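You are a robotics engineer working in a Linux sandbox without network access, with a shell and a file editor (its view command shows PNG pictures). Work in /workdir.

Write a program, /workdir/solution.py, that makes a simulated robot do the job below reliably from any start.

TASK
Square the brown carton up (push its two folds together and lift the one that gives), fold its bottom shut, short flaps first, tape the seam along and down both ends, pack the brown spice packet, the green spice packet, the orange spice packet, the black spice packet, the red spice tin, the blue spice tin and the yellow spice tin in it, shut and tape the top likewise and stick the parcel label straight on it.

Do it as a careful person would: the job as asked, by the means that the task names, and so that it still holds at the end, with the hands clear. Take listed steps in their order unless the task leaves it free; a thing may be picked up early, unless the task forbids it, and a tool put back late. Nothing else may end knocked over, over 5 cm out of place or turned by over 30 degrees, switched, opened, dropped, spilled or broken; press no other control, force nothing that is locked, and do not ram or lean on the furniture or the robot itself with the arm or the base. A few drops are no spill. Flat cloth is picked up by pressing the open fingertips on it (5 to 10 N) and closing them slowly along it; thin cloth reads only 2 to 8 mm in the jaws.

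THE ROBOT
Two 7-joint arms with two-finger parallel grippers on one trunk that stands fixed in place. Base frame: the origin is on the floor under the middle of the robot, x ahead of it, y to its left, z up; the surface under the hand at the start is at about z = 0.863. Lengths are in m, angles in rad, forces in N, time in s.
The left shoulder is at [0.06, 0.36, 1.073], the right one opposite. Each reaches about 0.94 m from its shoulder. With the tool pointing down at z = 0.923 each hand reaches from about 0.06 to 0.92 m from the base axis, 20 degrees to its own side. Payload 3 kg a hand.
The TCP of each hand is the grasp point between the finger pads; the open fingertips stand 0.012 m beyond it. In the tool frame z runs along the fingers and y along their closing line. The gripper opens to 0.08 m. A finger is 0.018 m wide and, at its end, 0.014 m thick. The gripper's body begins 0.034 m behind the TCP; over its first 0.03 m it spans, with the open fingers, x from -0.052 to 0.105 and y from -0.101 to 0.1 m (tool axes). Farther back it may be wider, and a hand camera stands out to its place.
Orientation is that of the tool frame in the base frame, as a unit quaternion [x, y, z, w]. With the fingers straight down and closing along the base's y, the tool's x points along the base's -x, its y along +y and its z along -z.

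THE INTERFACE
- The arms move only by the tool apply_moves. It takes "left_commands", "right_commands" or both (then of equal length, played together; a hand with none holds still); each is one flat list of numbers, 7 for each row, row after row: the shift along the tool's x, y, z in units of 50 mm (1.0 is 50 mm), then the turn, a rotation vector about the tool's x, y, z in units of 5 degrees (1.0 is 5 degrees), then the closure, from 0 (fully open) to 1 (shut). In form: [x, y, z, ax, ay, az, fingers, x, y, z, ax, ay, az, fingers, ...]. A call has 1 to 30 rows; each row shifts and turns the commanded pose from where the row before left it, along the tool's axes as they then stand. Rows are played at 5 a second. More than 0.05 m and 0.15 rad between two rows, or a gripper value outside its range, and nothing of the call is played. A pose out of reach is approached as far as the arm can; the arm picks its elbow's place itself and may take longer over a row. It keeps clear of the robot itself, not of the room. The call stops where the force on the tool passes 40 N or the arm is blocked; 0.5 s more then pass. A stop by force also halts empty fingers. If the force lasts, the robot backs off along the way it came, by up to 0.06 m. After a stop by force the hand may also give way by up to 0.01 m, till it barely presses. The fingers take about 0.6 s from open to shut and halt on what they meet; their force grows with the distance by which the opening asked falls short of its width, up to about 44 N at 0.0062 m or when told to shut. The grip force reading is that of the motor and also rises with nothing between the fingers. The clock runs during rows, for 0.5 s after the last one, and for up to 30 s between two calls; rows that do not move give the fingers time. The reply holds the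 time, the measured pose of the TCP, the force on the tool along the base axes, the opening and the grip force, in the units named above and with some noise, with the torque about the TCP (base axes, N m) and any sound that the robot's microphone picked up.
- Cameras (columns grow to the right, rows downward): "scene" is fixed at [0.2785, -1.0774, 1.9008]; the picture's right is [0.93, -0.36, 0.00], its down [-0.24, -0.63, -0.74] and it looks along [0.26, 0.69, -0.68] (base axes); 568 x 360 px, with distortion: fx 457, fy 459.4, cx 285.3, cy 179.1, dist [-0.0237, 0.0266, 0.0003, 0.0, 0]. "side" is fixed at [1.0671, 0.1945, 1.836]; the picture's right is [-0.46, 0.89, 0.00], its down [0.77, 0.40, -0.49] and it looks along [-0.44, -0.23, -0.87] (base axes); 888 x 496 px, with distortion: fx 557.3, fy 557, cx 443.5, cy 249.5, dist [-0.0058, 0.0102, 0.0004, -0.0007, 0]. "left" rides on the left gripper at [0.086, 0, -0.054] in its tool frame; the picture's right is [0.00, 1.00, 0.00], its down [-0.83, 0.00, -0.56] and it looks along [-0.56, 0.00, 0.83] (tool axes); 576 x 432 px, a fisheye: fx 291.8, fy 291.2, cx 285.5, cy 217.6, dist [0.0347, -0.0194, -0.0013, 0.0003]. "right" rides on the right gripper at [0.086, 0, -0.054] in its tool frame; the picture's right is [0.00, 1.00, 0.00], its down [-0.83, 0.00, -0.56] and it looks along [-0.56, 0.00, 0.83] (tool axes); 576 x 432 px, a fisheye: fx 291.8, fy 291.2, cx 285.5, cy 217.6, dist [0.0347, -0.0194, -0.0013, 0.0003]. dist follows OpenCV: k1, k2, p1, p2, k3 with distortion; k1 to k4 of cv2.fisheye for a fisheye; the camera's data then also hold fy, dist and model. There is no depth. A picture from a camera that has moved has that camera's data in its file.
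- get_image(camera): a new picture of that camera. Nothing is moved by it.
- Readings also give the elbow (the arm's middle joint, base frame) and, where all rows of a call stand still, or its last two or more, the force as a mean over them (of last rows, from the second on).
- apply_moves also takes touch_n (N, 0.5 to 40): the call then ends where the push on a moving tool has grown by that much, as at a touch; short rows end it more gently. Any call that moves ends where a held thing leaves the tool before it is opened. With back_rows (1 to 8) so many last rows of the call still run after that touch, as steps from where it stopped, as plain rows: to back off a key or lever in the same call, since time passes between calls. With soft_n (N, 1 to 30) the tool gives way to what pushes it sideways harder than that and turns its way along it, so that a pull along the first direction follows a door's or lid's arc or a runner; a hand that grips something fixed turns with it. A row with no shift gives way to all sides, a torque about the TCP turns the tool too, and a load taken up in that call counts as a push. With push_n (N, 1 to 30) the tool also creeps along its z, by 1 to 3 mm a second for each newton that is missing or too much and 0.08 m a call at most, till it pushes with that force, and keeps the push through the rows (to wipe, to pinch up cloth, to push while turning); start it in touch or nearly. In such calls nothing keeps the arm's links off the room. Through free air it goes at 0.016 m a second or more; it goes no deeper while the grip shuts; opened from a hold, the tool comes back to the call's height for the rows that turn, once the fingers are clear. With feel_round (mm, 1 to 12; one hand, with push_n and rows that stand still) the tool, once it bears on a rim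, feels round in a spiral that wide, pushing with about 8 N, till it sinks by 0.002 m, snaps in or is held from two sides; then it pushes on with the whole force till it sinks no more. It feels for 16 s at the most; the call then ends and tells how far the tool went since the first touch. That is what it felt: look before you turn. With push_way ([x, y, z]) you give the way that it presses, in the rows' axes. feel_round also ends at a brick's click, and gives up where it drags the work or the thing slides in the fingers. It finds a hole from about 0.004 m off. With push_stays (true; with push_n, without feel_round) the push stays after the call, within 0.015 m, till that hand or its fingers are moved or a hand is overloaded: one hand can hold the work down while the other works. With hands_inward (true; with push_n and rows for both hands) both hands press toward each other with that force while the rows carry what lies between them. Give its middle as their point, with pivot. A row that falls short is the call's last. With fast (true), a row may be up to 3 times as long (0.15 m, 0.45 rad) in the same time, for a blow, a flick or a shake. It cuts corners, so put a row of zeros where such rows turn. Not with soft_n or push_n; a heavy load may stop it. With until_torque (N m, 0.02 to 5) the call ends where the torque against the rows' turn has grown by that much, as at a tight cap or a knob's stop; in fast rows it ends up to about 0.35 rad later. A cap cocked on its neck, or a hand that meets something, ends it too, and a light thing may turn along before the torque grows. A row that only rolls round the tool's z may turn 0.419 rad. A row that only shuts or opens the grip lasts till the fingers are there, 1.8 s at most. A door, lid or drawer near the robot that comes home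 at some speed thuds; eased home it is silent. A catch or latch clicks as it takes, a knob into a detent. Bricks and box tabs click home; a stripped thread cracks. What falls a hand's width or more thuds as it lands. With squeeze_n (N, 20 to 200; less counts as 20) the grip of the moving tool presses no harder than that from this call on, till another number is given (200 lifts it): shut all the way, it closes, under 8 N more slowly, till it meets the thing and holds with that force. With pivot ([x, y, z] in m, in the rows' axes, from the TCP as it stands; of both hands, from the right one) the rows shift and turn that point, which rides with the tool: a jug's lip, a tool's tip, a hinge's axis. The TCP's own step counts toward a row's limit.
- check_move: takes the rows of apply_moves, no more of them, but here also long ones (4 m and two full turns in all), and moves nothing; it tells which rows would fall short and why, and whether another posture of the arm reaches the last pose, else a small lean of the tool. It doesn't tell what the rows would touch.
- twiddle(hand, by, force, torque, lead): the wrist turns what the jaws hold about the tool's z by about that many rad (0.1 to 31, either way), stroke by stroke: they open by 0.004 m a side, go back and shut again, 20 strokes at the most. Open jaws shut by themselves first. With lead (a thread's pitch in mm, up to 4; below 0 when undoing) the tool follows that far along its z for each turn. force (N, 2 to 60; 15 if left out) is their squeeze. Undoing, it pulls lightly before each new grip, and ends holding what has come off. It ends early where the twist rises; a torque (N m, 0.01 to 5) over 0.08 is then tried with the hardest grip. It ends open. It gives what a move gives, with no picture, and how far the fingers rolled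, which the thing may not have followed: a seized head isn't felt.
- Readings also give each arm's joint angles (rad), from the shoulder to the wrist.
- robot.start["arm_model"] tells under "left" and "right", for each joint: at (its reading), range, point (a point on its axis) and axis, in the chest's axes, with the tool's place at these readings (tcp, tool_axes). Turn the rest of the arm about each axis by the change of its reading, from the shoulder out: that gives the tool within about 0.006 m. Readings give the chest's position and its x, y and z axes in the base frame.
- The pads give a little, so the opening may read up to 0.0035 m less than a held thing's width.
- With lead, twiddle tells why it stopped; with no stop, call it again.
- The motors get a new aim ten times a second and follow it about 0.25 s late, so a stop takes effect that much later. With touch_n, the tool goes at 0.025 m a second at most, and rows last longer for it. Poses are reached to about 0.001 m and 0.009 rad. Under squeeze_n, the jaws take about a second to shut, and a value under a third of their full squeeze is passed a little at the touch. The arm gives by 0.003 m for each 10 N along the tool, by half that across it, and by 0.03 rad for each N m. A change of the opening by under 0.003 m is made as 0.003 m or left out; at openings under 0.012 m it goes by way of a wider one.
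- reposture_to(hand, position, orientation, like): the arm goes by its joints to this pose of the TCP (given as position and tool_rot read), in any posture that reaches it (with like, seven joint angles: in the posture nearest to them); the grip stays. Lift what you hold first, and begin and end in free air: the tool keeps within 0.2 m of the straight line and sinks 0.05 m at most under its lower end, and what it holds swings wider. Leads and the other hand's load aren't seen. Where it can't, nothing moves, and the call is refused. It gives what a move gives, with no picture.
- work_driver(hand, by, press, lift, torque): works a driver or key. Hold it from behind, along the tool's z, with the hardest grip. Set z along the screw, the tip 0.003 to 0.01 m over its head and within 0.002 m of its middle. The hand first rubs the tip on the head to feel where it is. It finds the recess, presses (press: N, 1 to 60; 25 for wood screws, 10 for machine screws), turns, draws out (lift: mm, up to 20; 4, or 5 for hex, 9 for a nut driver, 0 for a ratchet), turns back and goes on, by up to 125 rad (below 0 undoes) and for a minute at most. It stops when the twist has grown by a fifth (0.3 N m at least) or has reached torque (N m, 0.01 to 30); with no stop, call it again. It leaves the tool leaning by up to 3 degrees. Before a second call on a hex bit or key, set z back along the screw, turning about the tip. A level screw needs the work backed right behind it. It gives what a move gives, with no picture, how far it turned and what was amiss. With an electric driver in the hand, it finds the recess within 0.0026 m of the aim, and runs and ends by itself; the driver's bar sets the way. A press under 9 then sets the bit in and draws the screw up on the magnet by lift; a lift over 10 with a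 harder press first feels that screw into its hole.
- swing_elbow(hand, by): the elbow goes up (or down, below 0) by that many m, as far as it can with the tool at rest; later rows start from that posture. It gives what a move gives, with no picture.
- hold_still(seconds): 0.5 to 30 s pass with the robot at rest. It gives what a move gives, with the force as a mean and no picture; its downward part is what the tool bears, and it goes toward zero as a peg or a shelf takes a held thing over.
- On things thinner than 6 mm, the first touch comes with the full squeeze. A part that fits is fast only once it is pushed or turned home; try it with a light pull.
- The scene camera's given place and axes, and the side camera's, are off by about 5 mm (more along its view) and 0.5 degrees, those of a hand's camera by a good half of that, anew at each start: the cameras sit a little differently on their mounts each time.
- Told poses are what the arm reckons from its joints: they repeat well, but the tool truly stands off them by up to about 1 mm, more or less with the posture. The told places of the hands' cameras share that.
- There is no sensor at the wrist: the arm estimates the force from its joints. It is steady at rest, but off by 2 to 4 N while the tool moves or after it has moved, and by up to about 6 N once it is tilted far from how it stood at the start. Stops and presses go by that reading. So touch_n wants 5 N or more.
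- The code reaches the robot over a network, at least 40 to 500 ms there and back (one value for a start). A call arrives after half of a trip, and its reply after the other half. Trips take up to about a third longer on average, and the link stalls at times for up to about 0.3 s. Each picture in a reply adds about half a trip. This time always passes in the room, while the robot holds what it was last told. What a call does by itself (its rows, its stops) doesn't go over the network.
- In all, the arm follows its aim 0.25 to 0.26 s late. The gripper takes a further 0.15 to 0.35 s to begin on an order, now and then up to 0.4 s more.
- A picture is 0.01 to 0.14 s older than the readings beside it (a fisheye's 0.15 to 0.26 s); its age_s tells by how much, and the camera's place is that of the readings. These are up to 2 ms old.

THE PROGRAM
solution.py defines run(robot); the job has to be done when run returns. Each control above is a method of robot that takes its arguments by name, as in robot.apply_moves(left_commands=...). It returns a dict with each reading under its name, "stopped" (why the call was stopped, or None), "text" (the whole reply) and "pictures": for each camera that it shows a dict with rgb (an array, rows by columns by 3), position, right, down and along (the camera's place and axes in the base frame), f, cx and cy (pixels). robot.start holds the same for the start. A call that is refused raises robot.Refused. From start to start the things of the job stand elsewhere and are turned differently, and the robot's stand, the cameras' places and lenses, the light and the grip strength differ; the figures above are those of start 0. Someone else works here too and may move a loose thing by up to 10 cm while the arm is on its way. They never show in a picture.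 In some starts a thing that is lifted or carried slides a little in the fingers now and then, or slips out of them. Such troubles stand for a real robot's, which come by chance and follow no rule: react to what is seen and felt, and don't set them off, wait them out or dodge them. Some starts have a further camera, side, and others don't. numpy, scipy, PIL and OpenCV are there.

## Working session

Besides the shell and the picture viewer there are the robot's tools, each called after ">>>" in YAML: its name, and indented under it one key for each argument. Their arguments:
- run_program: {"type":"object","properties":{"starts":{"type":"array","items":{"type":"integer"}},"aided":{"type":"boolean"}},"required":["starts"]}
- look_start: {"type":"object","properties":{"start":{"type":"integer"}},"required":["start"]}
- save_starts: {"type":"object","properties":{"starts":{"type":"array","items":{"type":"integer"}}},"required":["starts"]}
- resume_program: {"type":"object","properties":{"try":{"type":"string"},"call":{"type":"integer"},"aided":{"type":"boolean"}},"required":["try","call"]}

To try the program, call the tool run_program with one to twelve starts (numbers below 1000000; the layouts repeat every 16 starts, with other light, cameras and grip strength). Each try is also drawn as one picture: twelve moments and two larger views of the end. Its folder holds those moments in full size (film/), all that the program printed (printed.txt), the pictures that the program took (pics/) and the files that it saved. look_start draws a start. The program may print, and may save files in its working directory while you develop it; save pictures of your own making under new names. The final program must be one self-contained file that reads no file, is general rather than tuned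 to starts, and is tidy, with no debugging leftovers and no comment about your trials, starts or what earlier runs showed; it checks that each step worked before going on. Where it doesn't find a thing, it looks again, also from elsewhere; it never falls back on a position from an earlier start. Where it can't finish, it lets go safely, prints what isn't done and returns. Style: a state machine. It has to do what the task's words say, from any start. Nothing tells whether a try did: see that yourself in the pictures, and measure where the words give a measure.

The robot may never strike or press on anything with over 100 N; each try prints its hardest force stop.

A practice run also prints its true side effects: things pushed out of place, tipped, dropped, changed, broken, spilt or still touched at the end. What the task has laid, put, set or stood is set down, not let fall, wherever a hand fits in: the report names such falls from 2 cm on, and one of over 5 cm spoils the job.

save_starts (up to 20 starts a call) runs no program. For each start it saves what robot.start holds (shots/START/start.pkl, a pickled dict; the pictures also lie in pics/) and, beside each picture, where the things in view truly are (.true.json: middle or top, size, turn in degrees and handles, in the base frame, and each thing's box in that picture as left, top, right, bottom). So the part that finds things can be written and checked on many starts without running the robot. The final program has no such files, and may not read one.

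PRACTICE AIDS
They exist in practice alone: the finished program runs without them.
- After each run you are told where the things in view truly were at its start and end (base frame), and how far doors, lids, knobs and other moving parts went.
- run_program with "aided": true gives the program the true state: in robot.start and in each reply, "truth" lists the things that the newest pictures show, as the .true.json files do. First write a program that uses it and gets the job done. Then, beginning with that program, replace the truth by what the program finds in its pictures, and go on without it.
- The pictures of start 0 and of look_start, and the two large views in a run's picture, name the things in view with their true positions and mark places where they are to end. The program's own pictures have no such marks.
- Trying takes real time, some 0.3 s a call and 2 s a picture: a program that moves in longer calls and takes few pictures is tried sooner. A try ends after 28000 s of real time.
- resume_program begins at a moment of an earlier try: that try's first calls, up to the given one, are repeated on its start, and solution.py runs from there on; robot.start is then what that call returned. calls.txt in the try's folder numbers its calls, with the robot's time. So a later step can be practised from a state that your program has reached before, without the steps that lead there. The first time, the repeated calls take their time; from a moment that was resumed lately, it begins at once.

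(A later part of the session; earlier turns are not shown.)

```bash
cd /workdir && ls && cmp solution.py final_v8.py && diff final_v7.py final_v8.py
```

```text
__pycache__
dev
dev_bak_097
dev_bak_107
dev_bak_115
dev_bak_125
dev_bak_130
dev_bak_133
dev_bak_135
final_v1.py
final_v2.py
final_v3.py
final_v4.py
final_v5.py
final_v6.py
final_v7.py
final_v8.py
pics
runs
shots
solution.py
start0
v
377a378,382
>     def in_carton(self, point):
>         """Whether that point lies well inside the carton."""
>         return self.screen is not None and np.all(abs((point - placed((0, 0, 0), self.screen)) @ turn(Z, self.screen[2]))
>                                                   < (HALF_L - 0.015, HALF_W - 0.015, 0.1))
> 
435a441,442
>     if any(views[0].in_carton(placed(corners.mean(0), pose)) for _, corners in parts):
>         return 0.0
```

>>> run_program:
  starts: [149,150,151,152,153,154,155,156,157,158,159,160]
  aided: false

```text
start 149: the program ran to its end; ended at 1262 s after 523 calls; force stops 0; side effects: none; picture: runs/135_start149/film.png
truly, at the start (base frame, m): spice packet middle [0.539, 0.234, 0.882], turned -160.0 degrees; brown carton inside top [0.536, 0.034, 0.951], turned 174.0 degrees; spice packet middle [0.582, 0.367, 0.882], turned -21.0 degrees; spice packet middle [0.8, 0.203, 0.882], turned -88.0 degrees; spice packet middle [0.773, 0.385, 0.882], turned 91.0 degrees; spice tin middle [0.456, 0.321, 0.882], turned -41.0 degrees; spice tin middle [0.442, 0.208, 0.882], turned -125.0 degrees; spice tin middle [0.651, 0.256, 0.882], turned 77.0 degrees; parcel label middle [0.687, -0.543, 0.938], turned -96.0 degrees; brown carton left top flap middle [0.558, -0.103, 0.872], turned to 0.0 degrees (shut 90.0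, open 0.0); brown carton left wall middle [0.567, -0.014, 0.872], turned to 2.0 degrees (shut 90.0, open 0.0); brown carton front top flap middle [0.522, -0.104, 0.865], turned to 0.0 degrees (shut 90.0, open 0.0); brown carton left bottom flap middle [0.576, 0.076, 0.872], turned to 0.0 degrees (shut 90.0, open 0.0); brown carton front bottom flap middle [0.541, 0.083, 0.865], turned to 0.0 degrees (shut 90.0, open 0.0); brown carton back bottom flap middle [0.372, 0.1, 0.875], turned to 0.0 degrees (shut 90.0, open 0.0); brown carton back top flap middle [0.353, -0.086, 0.875], turned to 0.0 degrees (shut 90.0, open 0.0)
truly, at the end (base frame, m): brown carton middle [0.532, -0.07, 0.915], turned 175.0 degrees; spice packet middle [0.63, 0.054, 0.889], turned -77.0 degrees; brown carton inside top [0.54, 0.016, 0.871], turned 175.0 degrees; spice packet middle [0.493, 0.062, 0.889], turned 79.0 degrees; spice packet middle [0.556, 0.056, 0.887], turned -95.0 degrees; spice tin middle [0.446, -0.003, 0.89], turned -151.0 degrees; spice tin middle [0.539, -0.011, 0.886], turned 32.0 degrees; parcel label middle [0.532, -0.023, 0.968], turned -95.0 degrees; red tape gun middle [0.571, -0.408, 0.892], turned 2.0 degrees; label feeder middle [0.713, -0.546, 0.9], turned -96.0 degrees; brown carton back top flap middle [0.54, 0.06, 0.966], turned to 90.2 degrees (shut 90.0, open 0.0); brown carton right top flap middle [0.46, 0.024, 0.962], turned to 90.0 degrees (shut 90.0, open 0.0); brown carton back wall middle [0.544, 0.103, 0.915], turned to 91.2 degrees (shut 90.0, open 0.0); brown carton left top flap middle [0.616, 0.009, 0.962], turned to 89.9 degrees (shut 90.0, open 0.0); brown carton front top flap middle [0.536, -0.027, 0.966], turned to 90.2 degrees (shut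 90.0, open 0.0)
truly, parts that move: brown carton left top flap turns from 90 (shut) to 0 (open) degrees: 0 at the start, -1.5 to 117.5 on the way, 89.9 at the end; brown carton left wall turns from 90 (shut) to 0 (open) degrees: 2 at the start, 2 to 131.7 on the way, 88.8 at the end; brown carton front top flap turns from 90 (shut) to 0 (open) degrees: 0 at the start, 0 to 90.3 on the way, 90.2 at the end; brown carton left bottom flap turns from 90 (shut) to 0 (open) degrees: 0 at the start, -0.5 to 121 on the way, 89.7 at the end; brown carton front bottom flap turns from 90 (shut) to 0 (open) degrees: 0 at the start, 0 to 90.3 on the way, 90 at the end; brown carton back bottom flap turns from 90 (shut) to 0 (open) degrees: 0 at the start, -0.7 to 90.3 on the way, 90 at the end; brown carton back top flap turns from 90 (shut) to 0 (open) degrees: 0 at the start, 0 to 90.3 on the way, 90.2 at the end; brown carton back wall turns from 90 (shut) to 0 (open) degrees: 178 at the start, 90.4 to 178 on the way, 91.2 at the end
pack: the held thing has slipped out
tape: the held thing has slipped out

start 150: the program ran to its end; ended at 1247 s after 507 calls; force stops 0; side effects: none; picture: runs/135_start150/film.png
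truly, at the start (base frame, m): brown carton middle [0.635, -0.093, 0.865], turned -168.0 degrees; spice packet middle [0.708, 0.224, 0.882], turned -28.0 degrees; brown carton inside top [0.626, -0.049, 0.951], turned -168.0 degrees; spice packet middle [0.566, 0.283, 0.882], turned 103.0 degrees; spice packet middle [0.859, 0.293, 0.882], turned -109.0 degrees; spice packet middle [0.709, 0.305, 0.882], turned -5.0 degrees; spice tin middle [0.523, 0.145, 0.882], turned 130.0 degrees; spice tin middle [0.701, 0.403, 0.882], turned -22.0 degrees; spice tin middle [0.463, 0.252, 0.882], turned -148.0 degrees; parcel label middle [0.7, -0.567, 0.938], turned -86.0 degrees; brown carton back top flap middle [0.488, -0.22, 0.875], turned to 0.0 degrees (shut 90.0, open 0.0); brown carton front top flap middle [0.655, -0.185, 0.865], turned to 0.0 degrees (shut 90.0, open 0.0); brown carton back wall middle [0.469, -0.128, 0.875], turned to 178.0 degrees (shut 90.0, open 0.0); brown carton left top flap middle [0.688, -0.174, 0.872], turned to 0.0 degrees (shut 90.0, open 0.0); brown carton left wall middle [0.67, -0.086, 0.872], turned to 2.0 degrees (shut 90.0, open 0.0); brown carton right top flap middle [0.453, -0.223, 0.868], turned to -0.0 degrees (shut 90.0, open 0.0)
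truly, at the end (base frame, m): brown carton middle [0.531, -0.065, 0.915], turned 175.0 degrees; spice packet middle [0.631, 0.058, 0.889], turned 97.0 degrees; brown carton inside top [0.538, 0.021, 0.871], turned 175.0 degrees; spice packet middle [0.449, 0.075, 0.889], turned -105.0 degrees; spice packet middle [0.493, 0.069, 0.889], turned 75.0 degrees; spice packet middle [0.555, 0.06, 0.887], turned 85.0 degrees; spice tin middle [0.626, -0.014, 0.89], turned 97.0 degrees; spice tin middle [0.447, 0.0, 0.89], turned -62.0 degrees; spice tin middle [0.538, -0.006, 0.886], turned -179.0 degrees; parcel label middle [0.532, -0.018, 0.968], turned -95.0 degrees; red tape gun middle [0.587, -0.376, 0.892], turned 14.0 degrees; label feeder middle [0.726, -0.565, 0.9], turned -86.0 degrees; brown carton back top flap middle [0.54, 0.065, 0.966], turned to 90.2 degrees (shut 90.0, open 0.0); brown carton right top flap middle [0.459, 0.029, 0.962], turned to 89.9 degrees (shut 90.0, open 0.0); brown carton left top flap middle [0.616, 0.014, 0.962], turned to 89.9 degrees (shut 90.0, open 0.0); brown carton back wall middle [0.543, 0.108, 0.915], turned to 90.9 degrees (shut 90.0, open 0.0)
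truly, parts that move: brown carton back top flap turns from 90 (shut) to 0 (open) degrees: 0 at the start, 0 to 90.3 on the way, 90.2 at the end; brown carton front top flap turns from 90 (shut) to 0 (open) degrees: 0 at the start, 0 to 90.3 on the way, 90.2 at the end; brown carton back wall turns from 90 (shut) to 0 (open) degrees: 178 at the start, 90.5 to 178 on the way, 90.9 at the end; brown carton left top flap turns from 90 (shut) to 0 (open) degrees: 0 at the start, -1.5 to 122 on the way, 89.9 at the end; brown carton left wall turns from 90 (shut) to 0 (open) degrees: 2 at the start, 2 to 131.4 on the way, 89.1 at the end; brown carton right top flap turns from 90 (shut) to 0 (open) degrees: -0 at the start, -0.1 to 116.5 on the way, 89.9 at the end; brown carton left bottom flap turns from 90 (shut) to 0 (open) degrees: 0 at the start, -0.9 to 117.2 on the way, 89.7 at the end; brown carton front bottom flap turns from 90 (shut) to 0 (open) degrees: 0 at the start, 0 to 90.3 on the way, 90 at the end
pack: the held thing has slipped out

start 151: the program ran to its end; ended at 1149 s after 473 calls; force stops 0; side effects: none; picture: runs/135_start151/film.png
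truly, at the start (base frame, m): brown carton middle [0.656, 0.046, 0.865], turned -88.0 degrees; spice packet middle [0.707, 0.297, 0.882], turned -91.0 degrees; brown carton inside top [0.611, 0.045, 0.951], turned -88.0 degrees; spice packet middle [0.894, 0.273, 0.882], turned 27.0 degrees; spice packet middle [0.767, 0.421, 0.882], turned 178.0 degrees; spice packet middle [0.664, 0.414, 0.882], turned -151.0 degrees; spice tin middle [0.626, 0.216, 0.882], turned 27.0 degrees; spice tin middle [0.478, 0.198, 0.882], turned 113.0 degrees; spice tin middle [0.567, 0.301, 0.882], turned 73.0 degrees; parcel label middle [0.785, -0.483, 0.938], turned -97.0 degrees; brown carton back bottom flap middle [0.568, -0.127, 0.875], turned to 0.0 degrees (shut 90.0, open 0.0); brown carton right bottom flap middle [0.573, -0.162, 0.868], turned to -0.0 degrees (shut 90.0, open 0.0); brown carton back wall middle [0.662, -0.123, 0.875], turned to 178.0 degrees (shut 90.0, open 0.0); brown carton right wall middle [0.663, -0.159, 0.868], turned to 2.0 degrees (shut 90.0, open 0.0); red tape gun middle [0.646, -0.315, 0.892], turned 10.0 degrees; brown carton back top flap middle [0.755, -0.12, 0.875], turned to 0.0 degrees (shut 90.0, open 0.0)
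truly, at the end (base frame, m): brown carton middle [0.53, -0.067, 0.915], turned 176.0 degrees; spice packet middle [0.626, 0.057, 0.889], turned 106.0 degrees; brown carton inside top [0.537, 0.019, 0.871], turned 176.0 degrees; spice packet middle [0.493, 0.064, 0.889], turned -104.0 degrees; spice packet middle [0.554, 0.058, 0.887], turned -94.0 degrees; spice tin middle [0.626, -0.015, 0.89], turned -16.0 degrees; spice tin middle [0.446, -0.003, 0.89], turned 74.0 degrees; spice tin middle [0.536, -0.009, 0.886], turned 35.0 degrees; parcel label middle [0.531, -0.022, 0.968], turned -94.0 degrees; red tape gun middle [0.65, -0.31, 0.892], turned 10.0 degrees; label feeder middle [0.811, -0.486, 0.9], turned -97.0 degrees; brown carton back top flap middle [0.539, 0.063, 0.966], turned to 90.2 degrees (shut 90.0, open 0.0); brown carton right top flap middle [0.458, 0.025, 0.962], turned to 90.0 degrees (shut 90.0, open 0.0); brown carton left top flap middle [0.615, 0.013, 0.962], turned to 90.0 degrees (shut 90.0, open 0.0); brown carton back wall middle [0.542, 0.106, 0.915], turned to 90.4 degrees (shut 90.0, open 0.0); brown carton front top flap middle [0.533, -0.024, 0.966], turned to 90.2 degrees (shut 90.0, open 0.0)
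truly, parts that move: brown carton back bottom flap turns from 90 (shut) to 0 (open) degrees: 0 at the start, -0.4 to 90.3 on the way, 90 at the end; brown carton right bottom flap turns from 90 (shut) to 0 (open) degrees: -0 at the start, -0.6 to 121.1 on the way, 89.7 at the end; brown carton back wall turns from 90 (shut) to 0 (open) degrees: 178 at the start, 90.4 to 178 on the way, 90.4 at the end; brown carton right wall turns from 90 (shut) to 0 (open) degrees: 2 at the start, 2 to 133 on the way, 89.6 at the end; brown carton back top flap turns from 90 (shut) to 0 (open) degrees: 0 at the start, 0 to 90.3 on the way, 90.2 at the end; brown carton left bottom flap turns from 90 (shut) to 0 (open) degrees: 0 at the start, -1 to 117.4 on the way, 89.7 at the end; brown carton front bottom flap turns from 90 (shut) to 0 (open) degrees: 0 at the start, 0 to 90.3 on the way, 90 at the end; brown carton left top flap turns from 90 (shut) to 0 (open) degrees: 0 at the start, -1.5 to 118.8 on the way, 90 at the end

start 152: the program ran to its end; ended at 1448 s after 600 calls; force stops 0; side effects: none; picture: runs/135_start152/film.png
truly, at the start (base frame, m): brown carton middle [0.622, -0.019, 0.865], turned -53.0 degrees; spice packet middle [0.685, 0.235, 0.882], turned 6.0 degrees; brown carton inside top [0.586, -0.046, 0.951], turned -53.0 degrees; spice packet middle [0.69, 0.411, 0.882], turned -150.0 degrees; spice packet middle [0.789, 0.151, 0.882], turned -61.0 degrees; spice packet middle [0.727, 0.323, 0.882], turned 95.0 degrees; spice tin middle [0.596, 0.255, 0.882], turned -120.0 degrees; spice tin middle [0.511, 0.193, 0.882], turned -50.0 degrees; spice tin middle [0.554, 0.352, 0.882], turned 173.0 degrees; parcel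 label middle [0.694, -0.57, 0.938], turned -87.0 degrees; brown carton left wall middle [0.601, 0.009, 0.872], turned to 2.0 degrees (shut 90.0, open 0.0); brown carton left bottom flap middle [0.529, -0.045, 0.872], turned to 0.0 degrees (shut 90.0, open 0.0); brown carton front bottom flap middle [0.547, -0.075, 0.865], turned to 0.0 degrees (shut 90.0, open 0.0); brown carton back wall middle [0.724, -0.155, 0.875], turned to 178.0 degrees (shut 90.0, open 0.0); brown carton back bottom flap middle [0.648, -0.211, 0.875], turned to 0.0 degrees (shut 90.0, open 0.0); brown carton left top flap middle [0.673, 0.063, 0.872], turned to 0.0 degrees (shut 90.0, open 0.0)
truly, at the end (base frame, m): brown carton middle [0.533, -0.07, 0.915], turned 175.0 degrees; spice packet middle [0.632, 0.051, 0.889], turned -83.0 degrees; brown carton inside top [0.541, 0.016, 0.871], turned 175.0 degrees; spice packet middle [0.449, 0.066, 0.889], turned 79.0 degrees; spice packet middle [0.493, 0.06, 0.889], turned 79.0 degrees; spice packet middle [0.555, 0.053, 0.887], turned -95.0 degrees; spice tin middle [0.628, -0.022, 0.89], turned 121.0 degrees; spice tin middle [0.446, -0.005, 0.89], turned -86.0 degrees; spice tin middle [0.537, -0.012, 0.886], turned 126.0 degrees; parcel label middle [0.531, -0.023, 0.968], turned -95.0 degrees; red tape gun middle [0.659, -0.394, 0.892], turned 6.0 degrees; label feeder middle [0.72, -0.568, 0.9], turned -87.0 degrees; brown carton back top flap middle [0.54, 0.06, 0.966], turned to 90.2 degrees (shut 90.0, open 0.0); brown carton right top flap middle [0.46, 0.025, 0.962], turned to 90.0 degrees (shut 90.0, open 0.0); brown carton back wall middle [0.544, 0.103, 0.915], turned to 91.7 degrees (shut 90.0, open 0.0); brown carton left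 top flap middle [0.617, 0.008, 0.962], turned to 90.0 degrees (shut 90.0, open 0.0)
truly, parts that move: brown carton left wall turns from 90 (shut) to 0 (open) degrees: 2 at the start, 2 to 132.1 on the way, 88.3 at the end; brown carton left bottom flap turns from 90 (shut) to 0 (open) degrees: 0 at the start, -0.6 to 121.4 on the way, 89.7 at the end; brown carton front bottom flap turns from 90 (shut) to 0 (open) degrees: 0 at the start, 0 to 90.3 on the way, 90 at the end; brown carton back wall turns from 90 (shut) to 0 (open) degrees: 178 at the start, 47.9 to 178 on the way, 91.7 at the end; brown carton back bottom flap turns from 90 (shut) to 0 (open) degrees: 0 at the start, -0.8 to 90.3 on the way, 90 at the end; brown carton left top flap turns from 90 (shut) to 0 (open) degrees: 0 at the start, -1.5 to 118.1 on the way, 90 at the end; brown carton right bottom flap turns from 90 (shut) to 0 (open) degrees: -0 at the start, -1.5 to 116.7 on the way, 89.7 at the end; brown carton front top flap turns from 90 (shut) to 0 (open) degrees: 0 at the start, 0 to 90.3 on the way, 90.2 at the end
tape: the held thing has slipped out
pack: the held thing has slipped out
pack: the held thing has slipped out
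pack: not where it was: blue
pack: the held thing has slipped out

start 153: the program ran to its end; ended at 1247 s after 488 calls; force stops 0; side effects: none; picture: runs/135_start153/film.png
truly, at the start (base frame, m): brown carton middle [0.523, 0.017, 0.865], turned -170.0 degrees; spice packet middle [0.733, 0.089, 0.882], turned 162.0 degrees; brown carton inside top [0.516, 0.061, 0.951], turned -170.0 degrees; spice packet middle [0.501, 0.277, 0.882], turned 72.0 degrees; spice packet middle [0.704, 0.201, 0.882], turned 146.0 degrees; spice packet middle [0.704, 0.364, 0.882], turned 146.0 degrees; spice tin middle [0.374, 0.256, 0.882], turned 169.0 degrees; spice tin middle [0.604, 0.312, 0.882], turned -57.0 degrees; spice tin middle [0.426, 0.387, 0.882], turned -28.0 degrees; parcel label middle [0.679, -0.554, 0.938], turned -94.0 degrees; brown carton left top flap middle [0.573, -0.066, 0.872], turned to 0.0 degrees (shut 90.0, open 0.0); brown carton front top flap middle [0.539, -0.075, 0.865], turned to 0.0 degrees (shut 90.0, open 0.0); brown carton left bottom flap middle [0.543, 0.112, 0.872], turned to 0.0 degrees (shut 90.0, open 0.0); red tape gun middle [0.531, -0.282, 0.892], turned 17.0 degrees; brown carton left wall middle [0.558, 0.023, 0.872], turned to 2.0 degrees (shut 90.0, open 0.0); brown carton front bottom flap middle [0.507, 0.109, 0.865], turned to 0.0 degrees (shut 90.0, open 0.0)
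truly, at the end (base frame, m): brown carton middle [0.532, -0.07, 0.915], turned 176.0 degrees; spice packet middle [0.63, 0.055, 0.889], turned -79.0 degrees; brown carton inside top [0.539, 0.017, 0.871], turned 176.0 degrees; spice packet middle [0.45, 0.07, 0.889], turned -106.0 degrees; spice packet middle [0.493, 0.062, 0.889], turned 74.0 degrees; spice packet middle [0.555, 0.055, 0.887], turned -95.0 degrees; spice tin middle [0.625, -0.017, 0.89], turned 142.0 degrees; spice tin middle [0.446, -0.004, 0.89], turned -128.0 degrees; spice tin middle [0.537, -0.011, 0.886], turned -78.0 degrees; parcel label middle [0.531, -0.024, 0.968], turned -95.0 degrees; label feeder middle [0.705, -0.556, 0.9], turned -94.0 degrees; red tape gun middle [0.533, -0.28, 0.892], turned 16.0 degrees; brown carton back top flap middle [0.54, 0.06, 0.966], turned to 90.2 degrees (shut 90.0, open 0.0); brown carton right top flap middle [0.459, 0.023, 0.962], turned to 89.9 degrees (shut 90.0, open 0.0); brown carton left top flap middle [0.616, 0.01, 0.962], turned to 89.9 degrees (shut 90.0, open 0.0); brown carton back wall middle [0.544, 0.104, 0.915], turned to 90.7 degrees (shut 90.0, open 0.0)
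truly, parts that move: brown carton left top flap turns from 90 (shut) to 0 (open) degrees: 0 at the start, -1.5 to 119.7 on the way, 89.9 at the end; brown carton front top flap turns from 90 (shut) to 0 (open) degrees: 0 at the start, 0 to 90.3 on the way, 90.2 at the end; brown carton left bottom flap turns from 90 (shut) to 0 (open) degrees: 0 at the start, -1 to 116.5 on the way, 89.7 at the end; brown carton left wall turns from 90 (shut) to 0 (open) degrees: 2 at the start, 2 to 132.5 on the way, 89.3 at the end; brown carton front bottom flap turns from 90 (shut) to 0 (open) degrees: 0 at the start, 0 to 90.3 on the way, 90 at the end; brown carton back top flap turns from 90 (shut) to 0 (open) degrees: 0 at the start, 0 to 90.3 on the way, 90.2 at the end; brown carton back bottom flap turns from 90 (shut) to 0 (open) degrees: 0 at the start, -0.4 to 90.3 on the way, 90 at the end; brown carton right top flap turns from 90 (shut) to 0 (open) degrees: -0 at the start, -0.3 to 115.7 on the way, 89.9 at the end

start 154: the program ran to its end; ended at 1166 s after 468 calls; force stops 0; side effects: none; picture: runs/135_start154/film.png
truly, at the start (base frame, m): brown carton middle [0.589, -0.013, 0.865], turned -83.0 degrees; spice packet middle [0.392, 0.288, 0.882], turned 67.0 degrees; brown carton inside top [0.544, -0.019, 0.951], turned -83.0 degrees; spice packet middle [0.592, 0.161, 0.882], turned -166.0 degrees; spice packet middle [0.726, 0.348, 0.882], turned 74.0 degrees; spice packet middle [0.814, 0.129, 0.882], turned 39.0 degrees; spice tin middle [0.616, 0.285, 0.882], turned -92.0 degrees; spice tin middle [0.676, 0.196, 0.882], turned 101.0 degrees; spice tin middle [0.525, 0.281, 0.882], turned -117.0 degrees; parcel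 label middle [0.758, -0.556, 0.938], turned -87.0 degrees; brown carton back top flap middle [0.704, -0.169, 0.875], turned to 0.0 degrees (shut 90.0, open 0.0); brown carton back wall middle [0.611, -0.182, 0.875], turned to 178.0 degrees (shut 90.0, open 0.0); brown carton right top flap middle [0.704, -0.205, 0.868], turned to -0.0 degrees (shut 90.0, open 0.0); brown carton front top flap middle [0.682, -0.001, 0.865], turned to 0.0 degrees (shut 90.0, open 0.0); brown carton back bottom flap middle [0.518, -0.194, 0.875], turned to 0.0 degrees (shut 90.0, open 0.0); brown carton left top flap middle [0.673, 0.033, 0.872], turned to 0.0 degrees (shut 90.0, open 0.0)
truly, at the end (base frame, m): brown carton middle [0.528, -0.068, 0.915], turned 175.0 degrees; spice packet middle [0.628, 0.055, 0.889], turned -82.0 degrees; brown carton inside top [0.535, 0.019, 0.871], turned 175.0 degrees; spice packet middle [0.445, 0.071, 0.889], turned -102.0 degrees; spice packet middle [0.491, 0.064, 0.889], turned -102.0 degrees; spice packet middle [0.553, 0.056, 0.887], turned 85.0 degrees; spice tin middle [0.625, -0.014, 0.89], turned -129.0 degrees; spice tin middle [0.445, 0.0, 0.89], turned 74.0 degrees; spice tin middle [0.536, -0.007, 0.886], turned -156.0 degrees; parcel label middle [0.527, -0.022, 0.968], turned -95.0 degrees; red tape gun middle [0.578, -0.382, 0.892], turned 5.0 degrees; brown carton back top flap middle [0.537, 0.062, 0.966], turned to 90.2 degrees (shut 90.0, open 0.0); label feeder middle [0.784, -0.555, 0.9], turned -87.0 degrees; brown carton right top flap middle [0.456, 0.026, 0.962], turned to 89.9 degrees (shut 90.0, open 0.0); brown carton left top flap middle [0.613, 0.012, 0.962], turned to 89.9 degrees (shut 90.0, open 0.0); brown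 carton back wall middle [0.541, 0.105, 0.915], turned to 90.6 degrees (shut 90.0, open 0.0)
truly, parts that move: brown carton back top flap turns from 90 (shut) to 0 (open) degrees: 0 at the start, 0 to 90.3 on the way, 90.2 at the end; brown carton back wall turns from 90 (shut) to 0 (open) degrees: 178 at the start, 90.1 to 178 on the way, 90.6 at the end; brown carton right top flap turns from 90 (shut) to 0 (open) degrees: -0 at the start, -0.2 to 117.3 on the way, 89.9 at the end; brown carton front top flap turns from 90 (shut) to 0 (open) degrees: 0 at the start, 0 to 90.3 on the way, 90.2 at the end; brown carton back bottom flap turns from 90 (shut) to 0 (open) degrees: 0 at the start, -1 to 90.3 on the way, 90 at the end; brown carton left top flap turns from 90 (shut) to 0 (open) degrees: 0 at the start, -1.5 to 117.6 on the way, 89.9 at the end; brown carton right bottom flap turns from 90 (shut) to 0 (open) degrees: -0 at the start, -2.2 to 123.4 on the way, 89.7 at the end; brown carton left bottom flap turns from 90 (shut) to 0 (open) degrees: 0 at the start, -0.6 to 116.9 on the way, 89.7 at the end
clear: the hand met something on its way to the green item

start 155: the program ran to its end; ended at 1255 s after 510 calls; force stops 0; side effects: none; picture: runs/135_start155/film.png
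truly, at the start (base frame, m): brown carton middle [0.596, 0.032, 0.865], turned -109.0 degrees; spice packet middle [0.882, 0.293, 0.882], turned -171.0 degrees; brown carton inside top [0.554, 0.046, 0.951], turned -109.0 degrees; spice packet middle [0.487, 0.441, 0.882], turned -3.0 degrees; spice packet middle [0.762, 0.311, 0.882], turned -59.0 degrees; spice packet middle [0.601, 0.336, 0.882], turned 151.0 degrees; spice tin middle [0.557, 0.252, 0.882], turned -176.0 degrees; spice tin middle [0.495, 0.345, 0.882], turned 33.0 degrees; spice tin middle [0.672, 0.216, 0.882], turned -134.0 degrees; parcel label middle [0.68, -0.49, 0.938], turned -106.0 degrees; brown carton left wall middle [0.607, 0.065, 0.872], turned to 2.0 degrees (shut 90.0, open 0.0); brown carton back wall middle [0.541, -0.129, 0.875], turned to 178.0 degrees (shut 90.0, open 0.0); brown carton front top flap middle [0.685, 0.001, 0.865], turned to 0.0 degrees (shut 90.0, open 0.0); brown carton left top flap middle [0.692, 0.036, 0.872], turned to 0.0 degrees (shut 90.0, open 0.0); brown carton back top flap middle [0.63, -0.159, 0.875], turned to 0.0 degrees (shut 90.0, open 0.0); brown carton right wall middle [0.529, -0.163, 0.868], turned to 2.0 degrees (shut 90.0, open 0.0)
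truly, at the end (base frame, m): brown carton middle [0.53, -0.07, 0.915], turned 176.0 degrees; spice packet middle [0.631, 0.05, 0.889], turned -86.0 degrees; brown carton inside top [0.537, 0.017, 0.871], turned 176.0 degrees; spice packet middle [0.448, 0.066, 0.889], turned 76.0 degrees; spice packet middle [0.492, 0.061, 0.889], turned -102.0 degrees; spice packet middle [0.554, 0.054, 0.887], turned 85.0 degrees; spice tin middle [0.626, -0.023, 0.89], turned 142.0 degrees; spice tin middle [0.447, -0.001, 0.89], turned -16.0 degrees; spice tin middle [0.538, -0.01, 0.886], turned -165.0 degrees; parcel label middle [0.532, -0.025, 0.968], turned -95.0 degrees; red tape gun middle [0.592, -0.356, 0.892], turned 4.0 degrees; label feeder middle [0.705, -0.497, 0.9], turned -106.0 degrees; brown carton back top flap middle [0.54, 0.061, 0.966], turned to 90.2 degrees (shut 90.0, open 0.0); brown carton right top flap middle [0.458, 0.023, 0.962], turned to 90.0 degrees (shut 90.0, open 0.0); brown carton left top flap middle [0.615, 0.011, 0.962], turned to 90.0 degrees (shut 90.0, open 0.0); brown carton back wall middle [0.543, 0.104, 0.915], turned to 90.1 degrees (shut 90.0, open 0.0)
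truly, parts that move: brown carton left wall turns from 90 (shut) to 0 (open) degrees: 2 at the start, 2 to 132.2 on the way, 89.9 at the end; brown carton back wall turns from 90 (shut) to 0 (open) degrees: 178 at the start, 90.1 to 178 on the way, 90.1 at the end; brown carton front top flap turns from 90 (shut) to 0 (open) degrees: 0 at the start, 0 to 90.3 on the way, 90.2 at the end; brown carton left top flap turns from 90 (shut) to 0 (open) degrees: 0 at the start, -1.5 to 119.9 on the way, 90 at the end; brown carton back top flap turns from 90 (shut) to 0 (open) degrees: 0 at the start, 0 to 90.3 on the way, 90.2 at the end; brown carton right wall turns from 90 (shut) to 0 (open) degrees: 2 at the start, 2 to 132.2 on the way, 89.9 at the end; brown carton left bottom flap turns from 90 (shut) to 0 (open) degrees: 0 at the start, -0.8 to 117.2 on the way, 89.7 at the end; brown carton right bottom flap turns from 90 (shut) to 0 (open) degrees: -0 at the start, -1.4 to 120.5 on the way, 89.7 at the end
pack: the held thing has slipped out
pack: the held thing has slipped out

start 156: the program ran to its end; ended at 1095 s after 477 calls; force stops 0; side effects: none; picture: runs/135_start156/film.png
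truly, at the start (base frame, m): brown carton middle [0.602, 0.064, 0.865], turned -101.0 degrees; spice packet middle [0.744, 0.444, 0.882], turned 120.0 degrees; brown carton inside top [0.558, 0.072, 0.951], turned -101.0 degrees; spice packet middle [0.47, 0.273, 0.882], turned -100.0 degrees; spice packet middle [0.468, 0.425, 0.882], turned 10.0 degrees; spice packet middle [0.712, 0.275, 0.882], turned -146.0 degrees; spice tin middle [0.392, 0.135, 0.882], turned -170.0 degrees; spice tin middle [0.362, 0.234, 0.882], turned -122.0 degrees; spice tin middle [0.604, 0.298, 0.882], turned -111.0 degrees; parcel label middle [0.671, -0.505, 0.938], turned -93.0 degrees; brown carton back wall middle [0.571, -0.103, 0.875], turned to 178.0 degrees (shut 90.0, open 0.0); brown carton back top flap middle [0.663, -0.12, 0.875], turned to 0.0 degrees (shut 90.0, open 0.0); brown carton back bottom flap middle [0.479, -0.086, 0.875], turned to 0.0 degrees (shut 90.0, open 0.0); brown carton left wall middle [0.609, 0.099, 0.872], turned to 2.0 degrees (shut 90.0, open 0.0); brown carton front top flap middle [0.694, 0.047, 0.865], turned to 0.0 degrees (shut 90.0, open 0.0); brown carton front bottom flap middle [0.51, 0.081, 0.865], turned to 0.0 degrees (shut 90.0, open 0.0)
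truly, at the end (base frame, m): brown carton middle [0.529, -0.069, 0.915], turned 175.0 degrees; spice packet middle [0.629, 0.056, 0.889], turned -80.0 degrees; brown carton inside top [0.536, 0.018, 0.871], turned 175.0 degrees; spice packet middle [0.447, 0.073, 0.889], turned 76.0 degrees; spice packet middle [0.491, 0.067, 0.889], turned 76.0 degrees; spice packet middle [0.553, 0.055, 0.887], turned -95.0 degrees; spice tin middle [0.621, -0.021, 0.89], turned 142.0 degrees; spice tin middle [0.442, -0.004, 0.89], turned -152.0 degrees; spice tin middle [0.533, -0.01, 0.886], turned -147.0 degrees; parcel label middle [0.53, -0.023, 0.968], turned -95.0 degrees; label feeder middle [0.697, -0.506, 0.9], turned -93.0 degrees; red tape gun middle [0.565, -0.332, 0.892], turned -4.0 degrees; brown carton back top flap middle [0.538, 0.062, 0.966], turned to 90.2 degrees (shut 90.0, open 0.0); brown carton right top flap middle [0.457, 0.025, 0.962], turned to 89.9 degrees (shut 90.0, open 0.0); brown carton left top flap middle [0.614, 0.011, 0.962], turned to 89.9 degrees (shut 90.0, open 0.0); brown carton back wall middle [0.542, 0.105, 0.915], turned to 90.7 degrees (shut 90.0, open 0.0)
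truly, parts that move: brown carton back wall turns from 90 (shut) to 0 (open) degrees: 178 at the start, 90.3 to 178 on the way, 90.7 at the end; brown carton back top flap turns from 90 (shut) to 0 (open) degrees: 0 at the start, 0 to 90.3 on the way, 90.2 at the end; brown carton back bottom flap turns from 90 (shut) to 0 (open) degrees: 0 at the start, -0.4 to 90.3 on the way, 90 at the end; brown carton left wall turns from 90 (shut) to 0 (open) degrees: 2 at the start, 2 to 131.2 on the way, 89.3 at the end; brown carton front top flap turns from 90 (shut) to 0 (open) degrees: 0 at the start, 0 to 90.3 on the way, 90.2 at the end; brown carton front bottom flap turns from 90 (shut) to 0 (open) degrees: 0 at the start, 0 to 90.3 on the way, 90 at the end; brown carton left bottom flap turns from 90 (shut) to 0 (open) degrees: 0 at the start, -0.4 to 120 on the way, 89.7 at the end; brown carton left top flap turns from 90 (shut) to 0 (open) degrees: 0 at the start, -1.5 to 118.5 on the way, 89.9 at the end
pack: not where it was: red

start 157: the program ran to its end; ended at 1060 s after 470 calls; force stops 0; side effects: none; picture: runs/135_start157/film.png
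truly, at the start (base frame, m): brown carton middle [0.66, -0.015, 0.865], turned -94.0 degrees; spice packet middle [0.698, 0.412, 0.882], turned -110.0 degrees; brown carton inside top [0.616, -0.012, 0.951], turned -94.0 degrees; spice packet middle [0.385, 0.196, 0.882], turned -85.0 degrees; spice packet middle [0.552, 0.324, 0.882], turned 158.0 degrees; spice packet middle [0.877, 0.267, 0.882], turned 15.0 degrees; spice tin middle [0.707, 0.309, 0.882], turned -158.0 degrees; spice tin middle [0.514, 0.207, 0.882], turned 66.0 degrees; spice tin middle [0.603, 0.212, 0.882], turned 60.0 degrees; parcel label middle [0.691, -0.551, 0.938], turned -88.0 degrees; brown carton back bottom flap middle [0.556, -0.178, 0.875], turned to 0.0 degrees (shut 90.0, open 0.0); brown carton back wall middle [0.65, -0.184, 0.875], turned to 178.0 degrees (shut 90.0, open 0.0); brown carton right bottom flap middle [0.558, -0.214, 0.868], turned to -0.0 degrees (shut 90.0, open 0.0); brown carton front bottom flap middle [0.567, -0.009, 0.865], turned to 0.0 degrees (shut 90.0, open 0.0); brown carton left bottom flap middle [0.573, 0.026, 0.872], turned to 0.0 degrees (shut 90.0, open 0.0); brown carton left wall middle [0.663, 0.021, 0.872], turned to 2.0 degrees (shut 90.0, open 0.0)
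truly, at the end (base frame, m): brown carton middle [0.533, -0.07, 0.915], turned 176.0 degrees; spice packet middle [0.629, 0.056, 0.889], turned 103.0 degrees; brown carton inside top [0.539, 0.017, 0.871], turned 176.0 degrees; spice packet middle [0.449, 0.07, 0.889], turned 77.0 degrees; spice packet middle [0.494, 0.06, 0.889], turned -103.0 degrees; spice packet middle [0.556, 0.057, 0.887], turned -94.0 degrees; spice tin middle [0.629, -0.018, 0.89], turned 142.0 degrees; spice tin middle [0.446, -0.007, 0.89], turned 52.0 degrees; spice tin middle [0.536, -0.011, 0.886], turned 20.0 degrees; parcel label middle [0.53, -0.023, 0.968], turned -94.0 degrees; red tape gun middle [0.609, -0.373, 0.892], turned 12.0 degrees; label feeder middle [0.717, -0.55, 0.9], turned -88.0 degrees; brown carton back top flap middle [0.54, 0.06, 0.966], turned to 90.2 degrees (shut 90.0, open 0.0); brown carton right top flap middle [0.46, 0.023, 0.962], turned to 89.9 degrees (shut 90.0, open 0.0); brown carton left top flap middle [0.616, 0.011, 0.962], turned to 89.9 degrees (shut 90.0, open 0.0); brown carton back wall middle [0.543, 0.103, 0.915], turned to 90.6 degrees (shut 90.0, open 0.0)
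truly, parts that move: brown carton back bottom flap turns from 90 (shut) to 0 (open) degrees: 0 at the start, -0.2 to 90.3 on the way, 90 at the end; brown carton back wall turns from 90 (shut) to 0 (open) degrees: 178 at the start, 90.6 to 178 on the way, 90.6 at the end; brown carton right bottom flap turns from 90 (shut) to 0 (open) degrees: -0 at the start, -2.4 to 119.8 on the way, 89.7 at the end; brown carton front bottom flap turns from 90 (shut) to 0 (open) degrees: 0 at the start, 0 to 90.3 on the way, 90 at the end; brown carton left bottom flap turns from 90 (shut) to 0 (open) degrees: 0 at the start, -1.3 to 119.1 on the way, 89.7 at the end; brown carton left wall turns from 90 (shut) to 0 (open) degrees: 2 at the start, 2 to 131.9 on the way, 89.4 at the end; brown carton right top flap turns from 90 (shut) to 0 (open) degrees: -0 at the start, -0.4 to 115.7 on the way, 89.9 at the end; brown carton left top flap turns from 90 (shut) to 0 (open) degrees: 0 at the start, -1.5 to 119.9 on the way, 89.9 at the end
clear: not where it was: yellow

start 158: the program ran to its end; ended at 1346 s after 543 calls; force stops 0; side effects: none; picture: runs/135_start158/film.png
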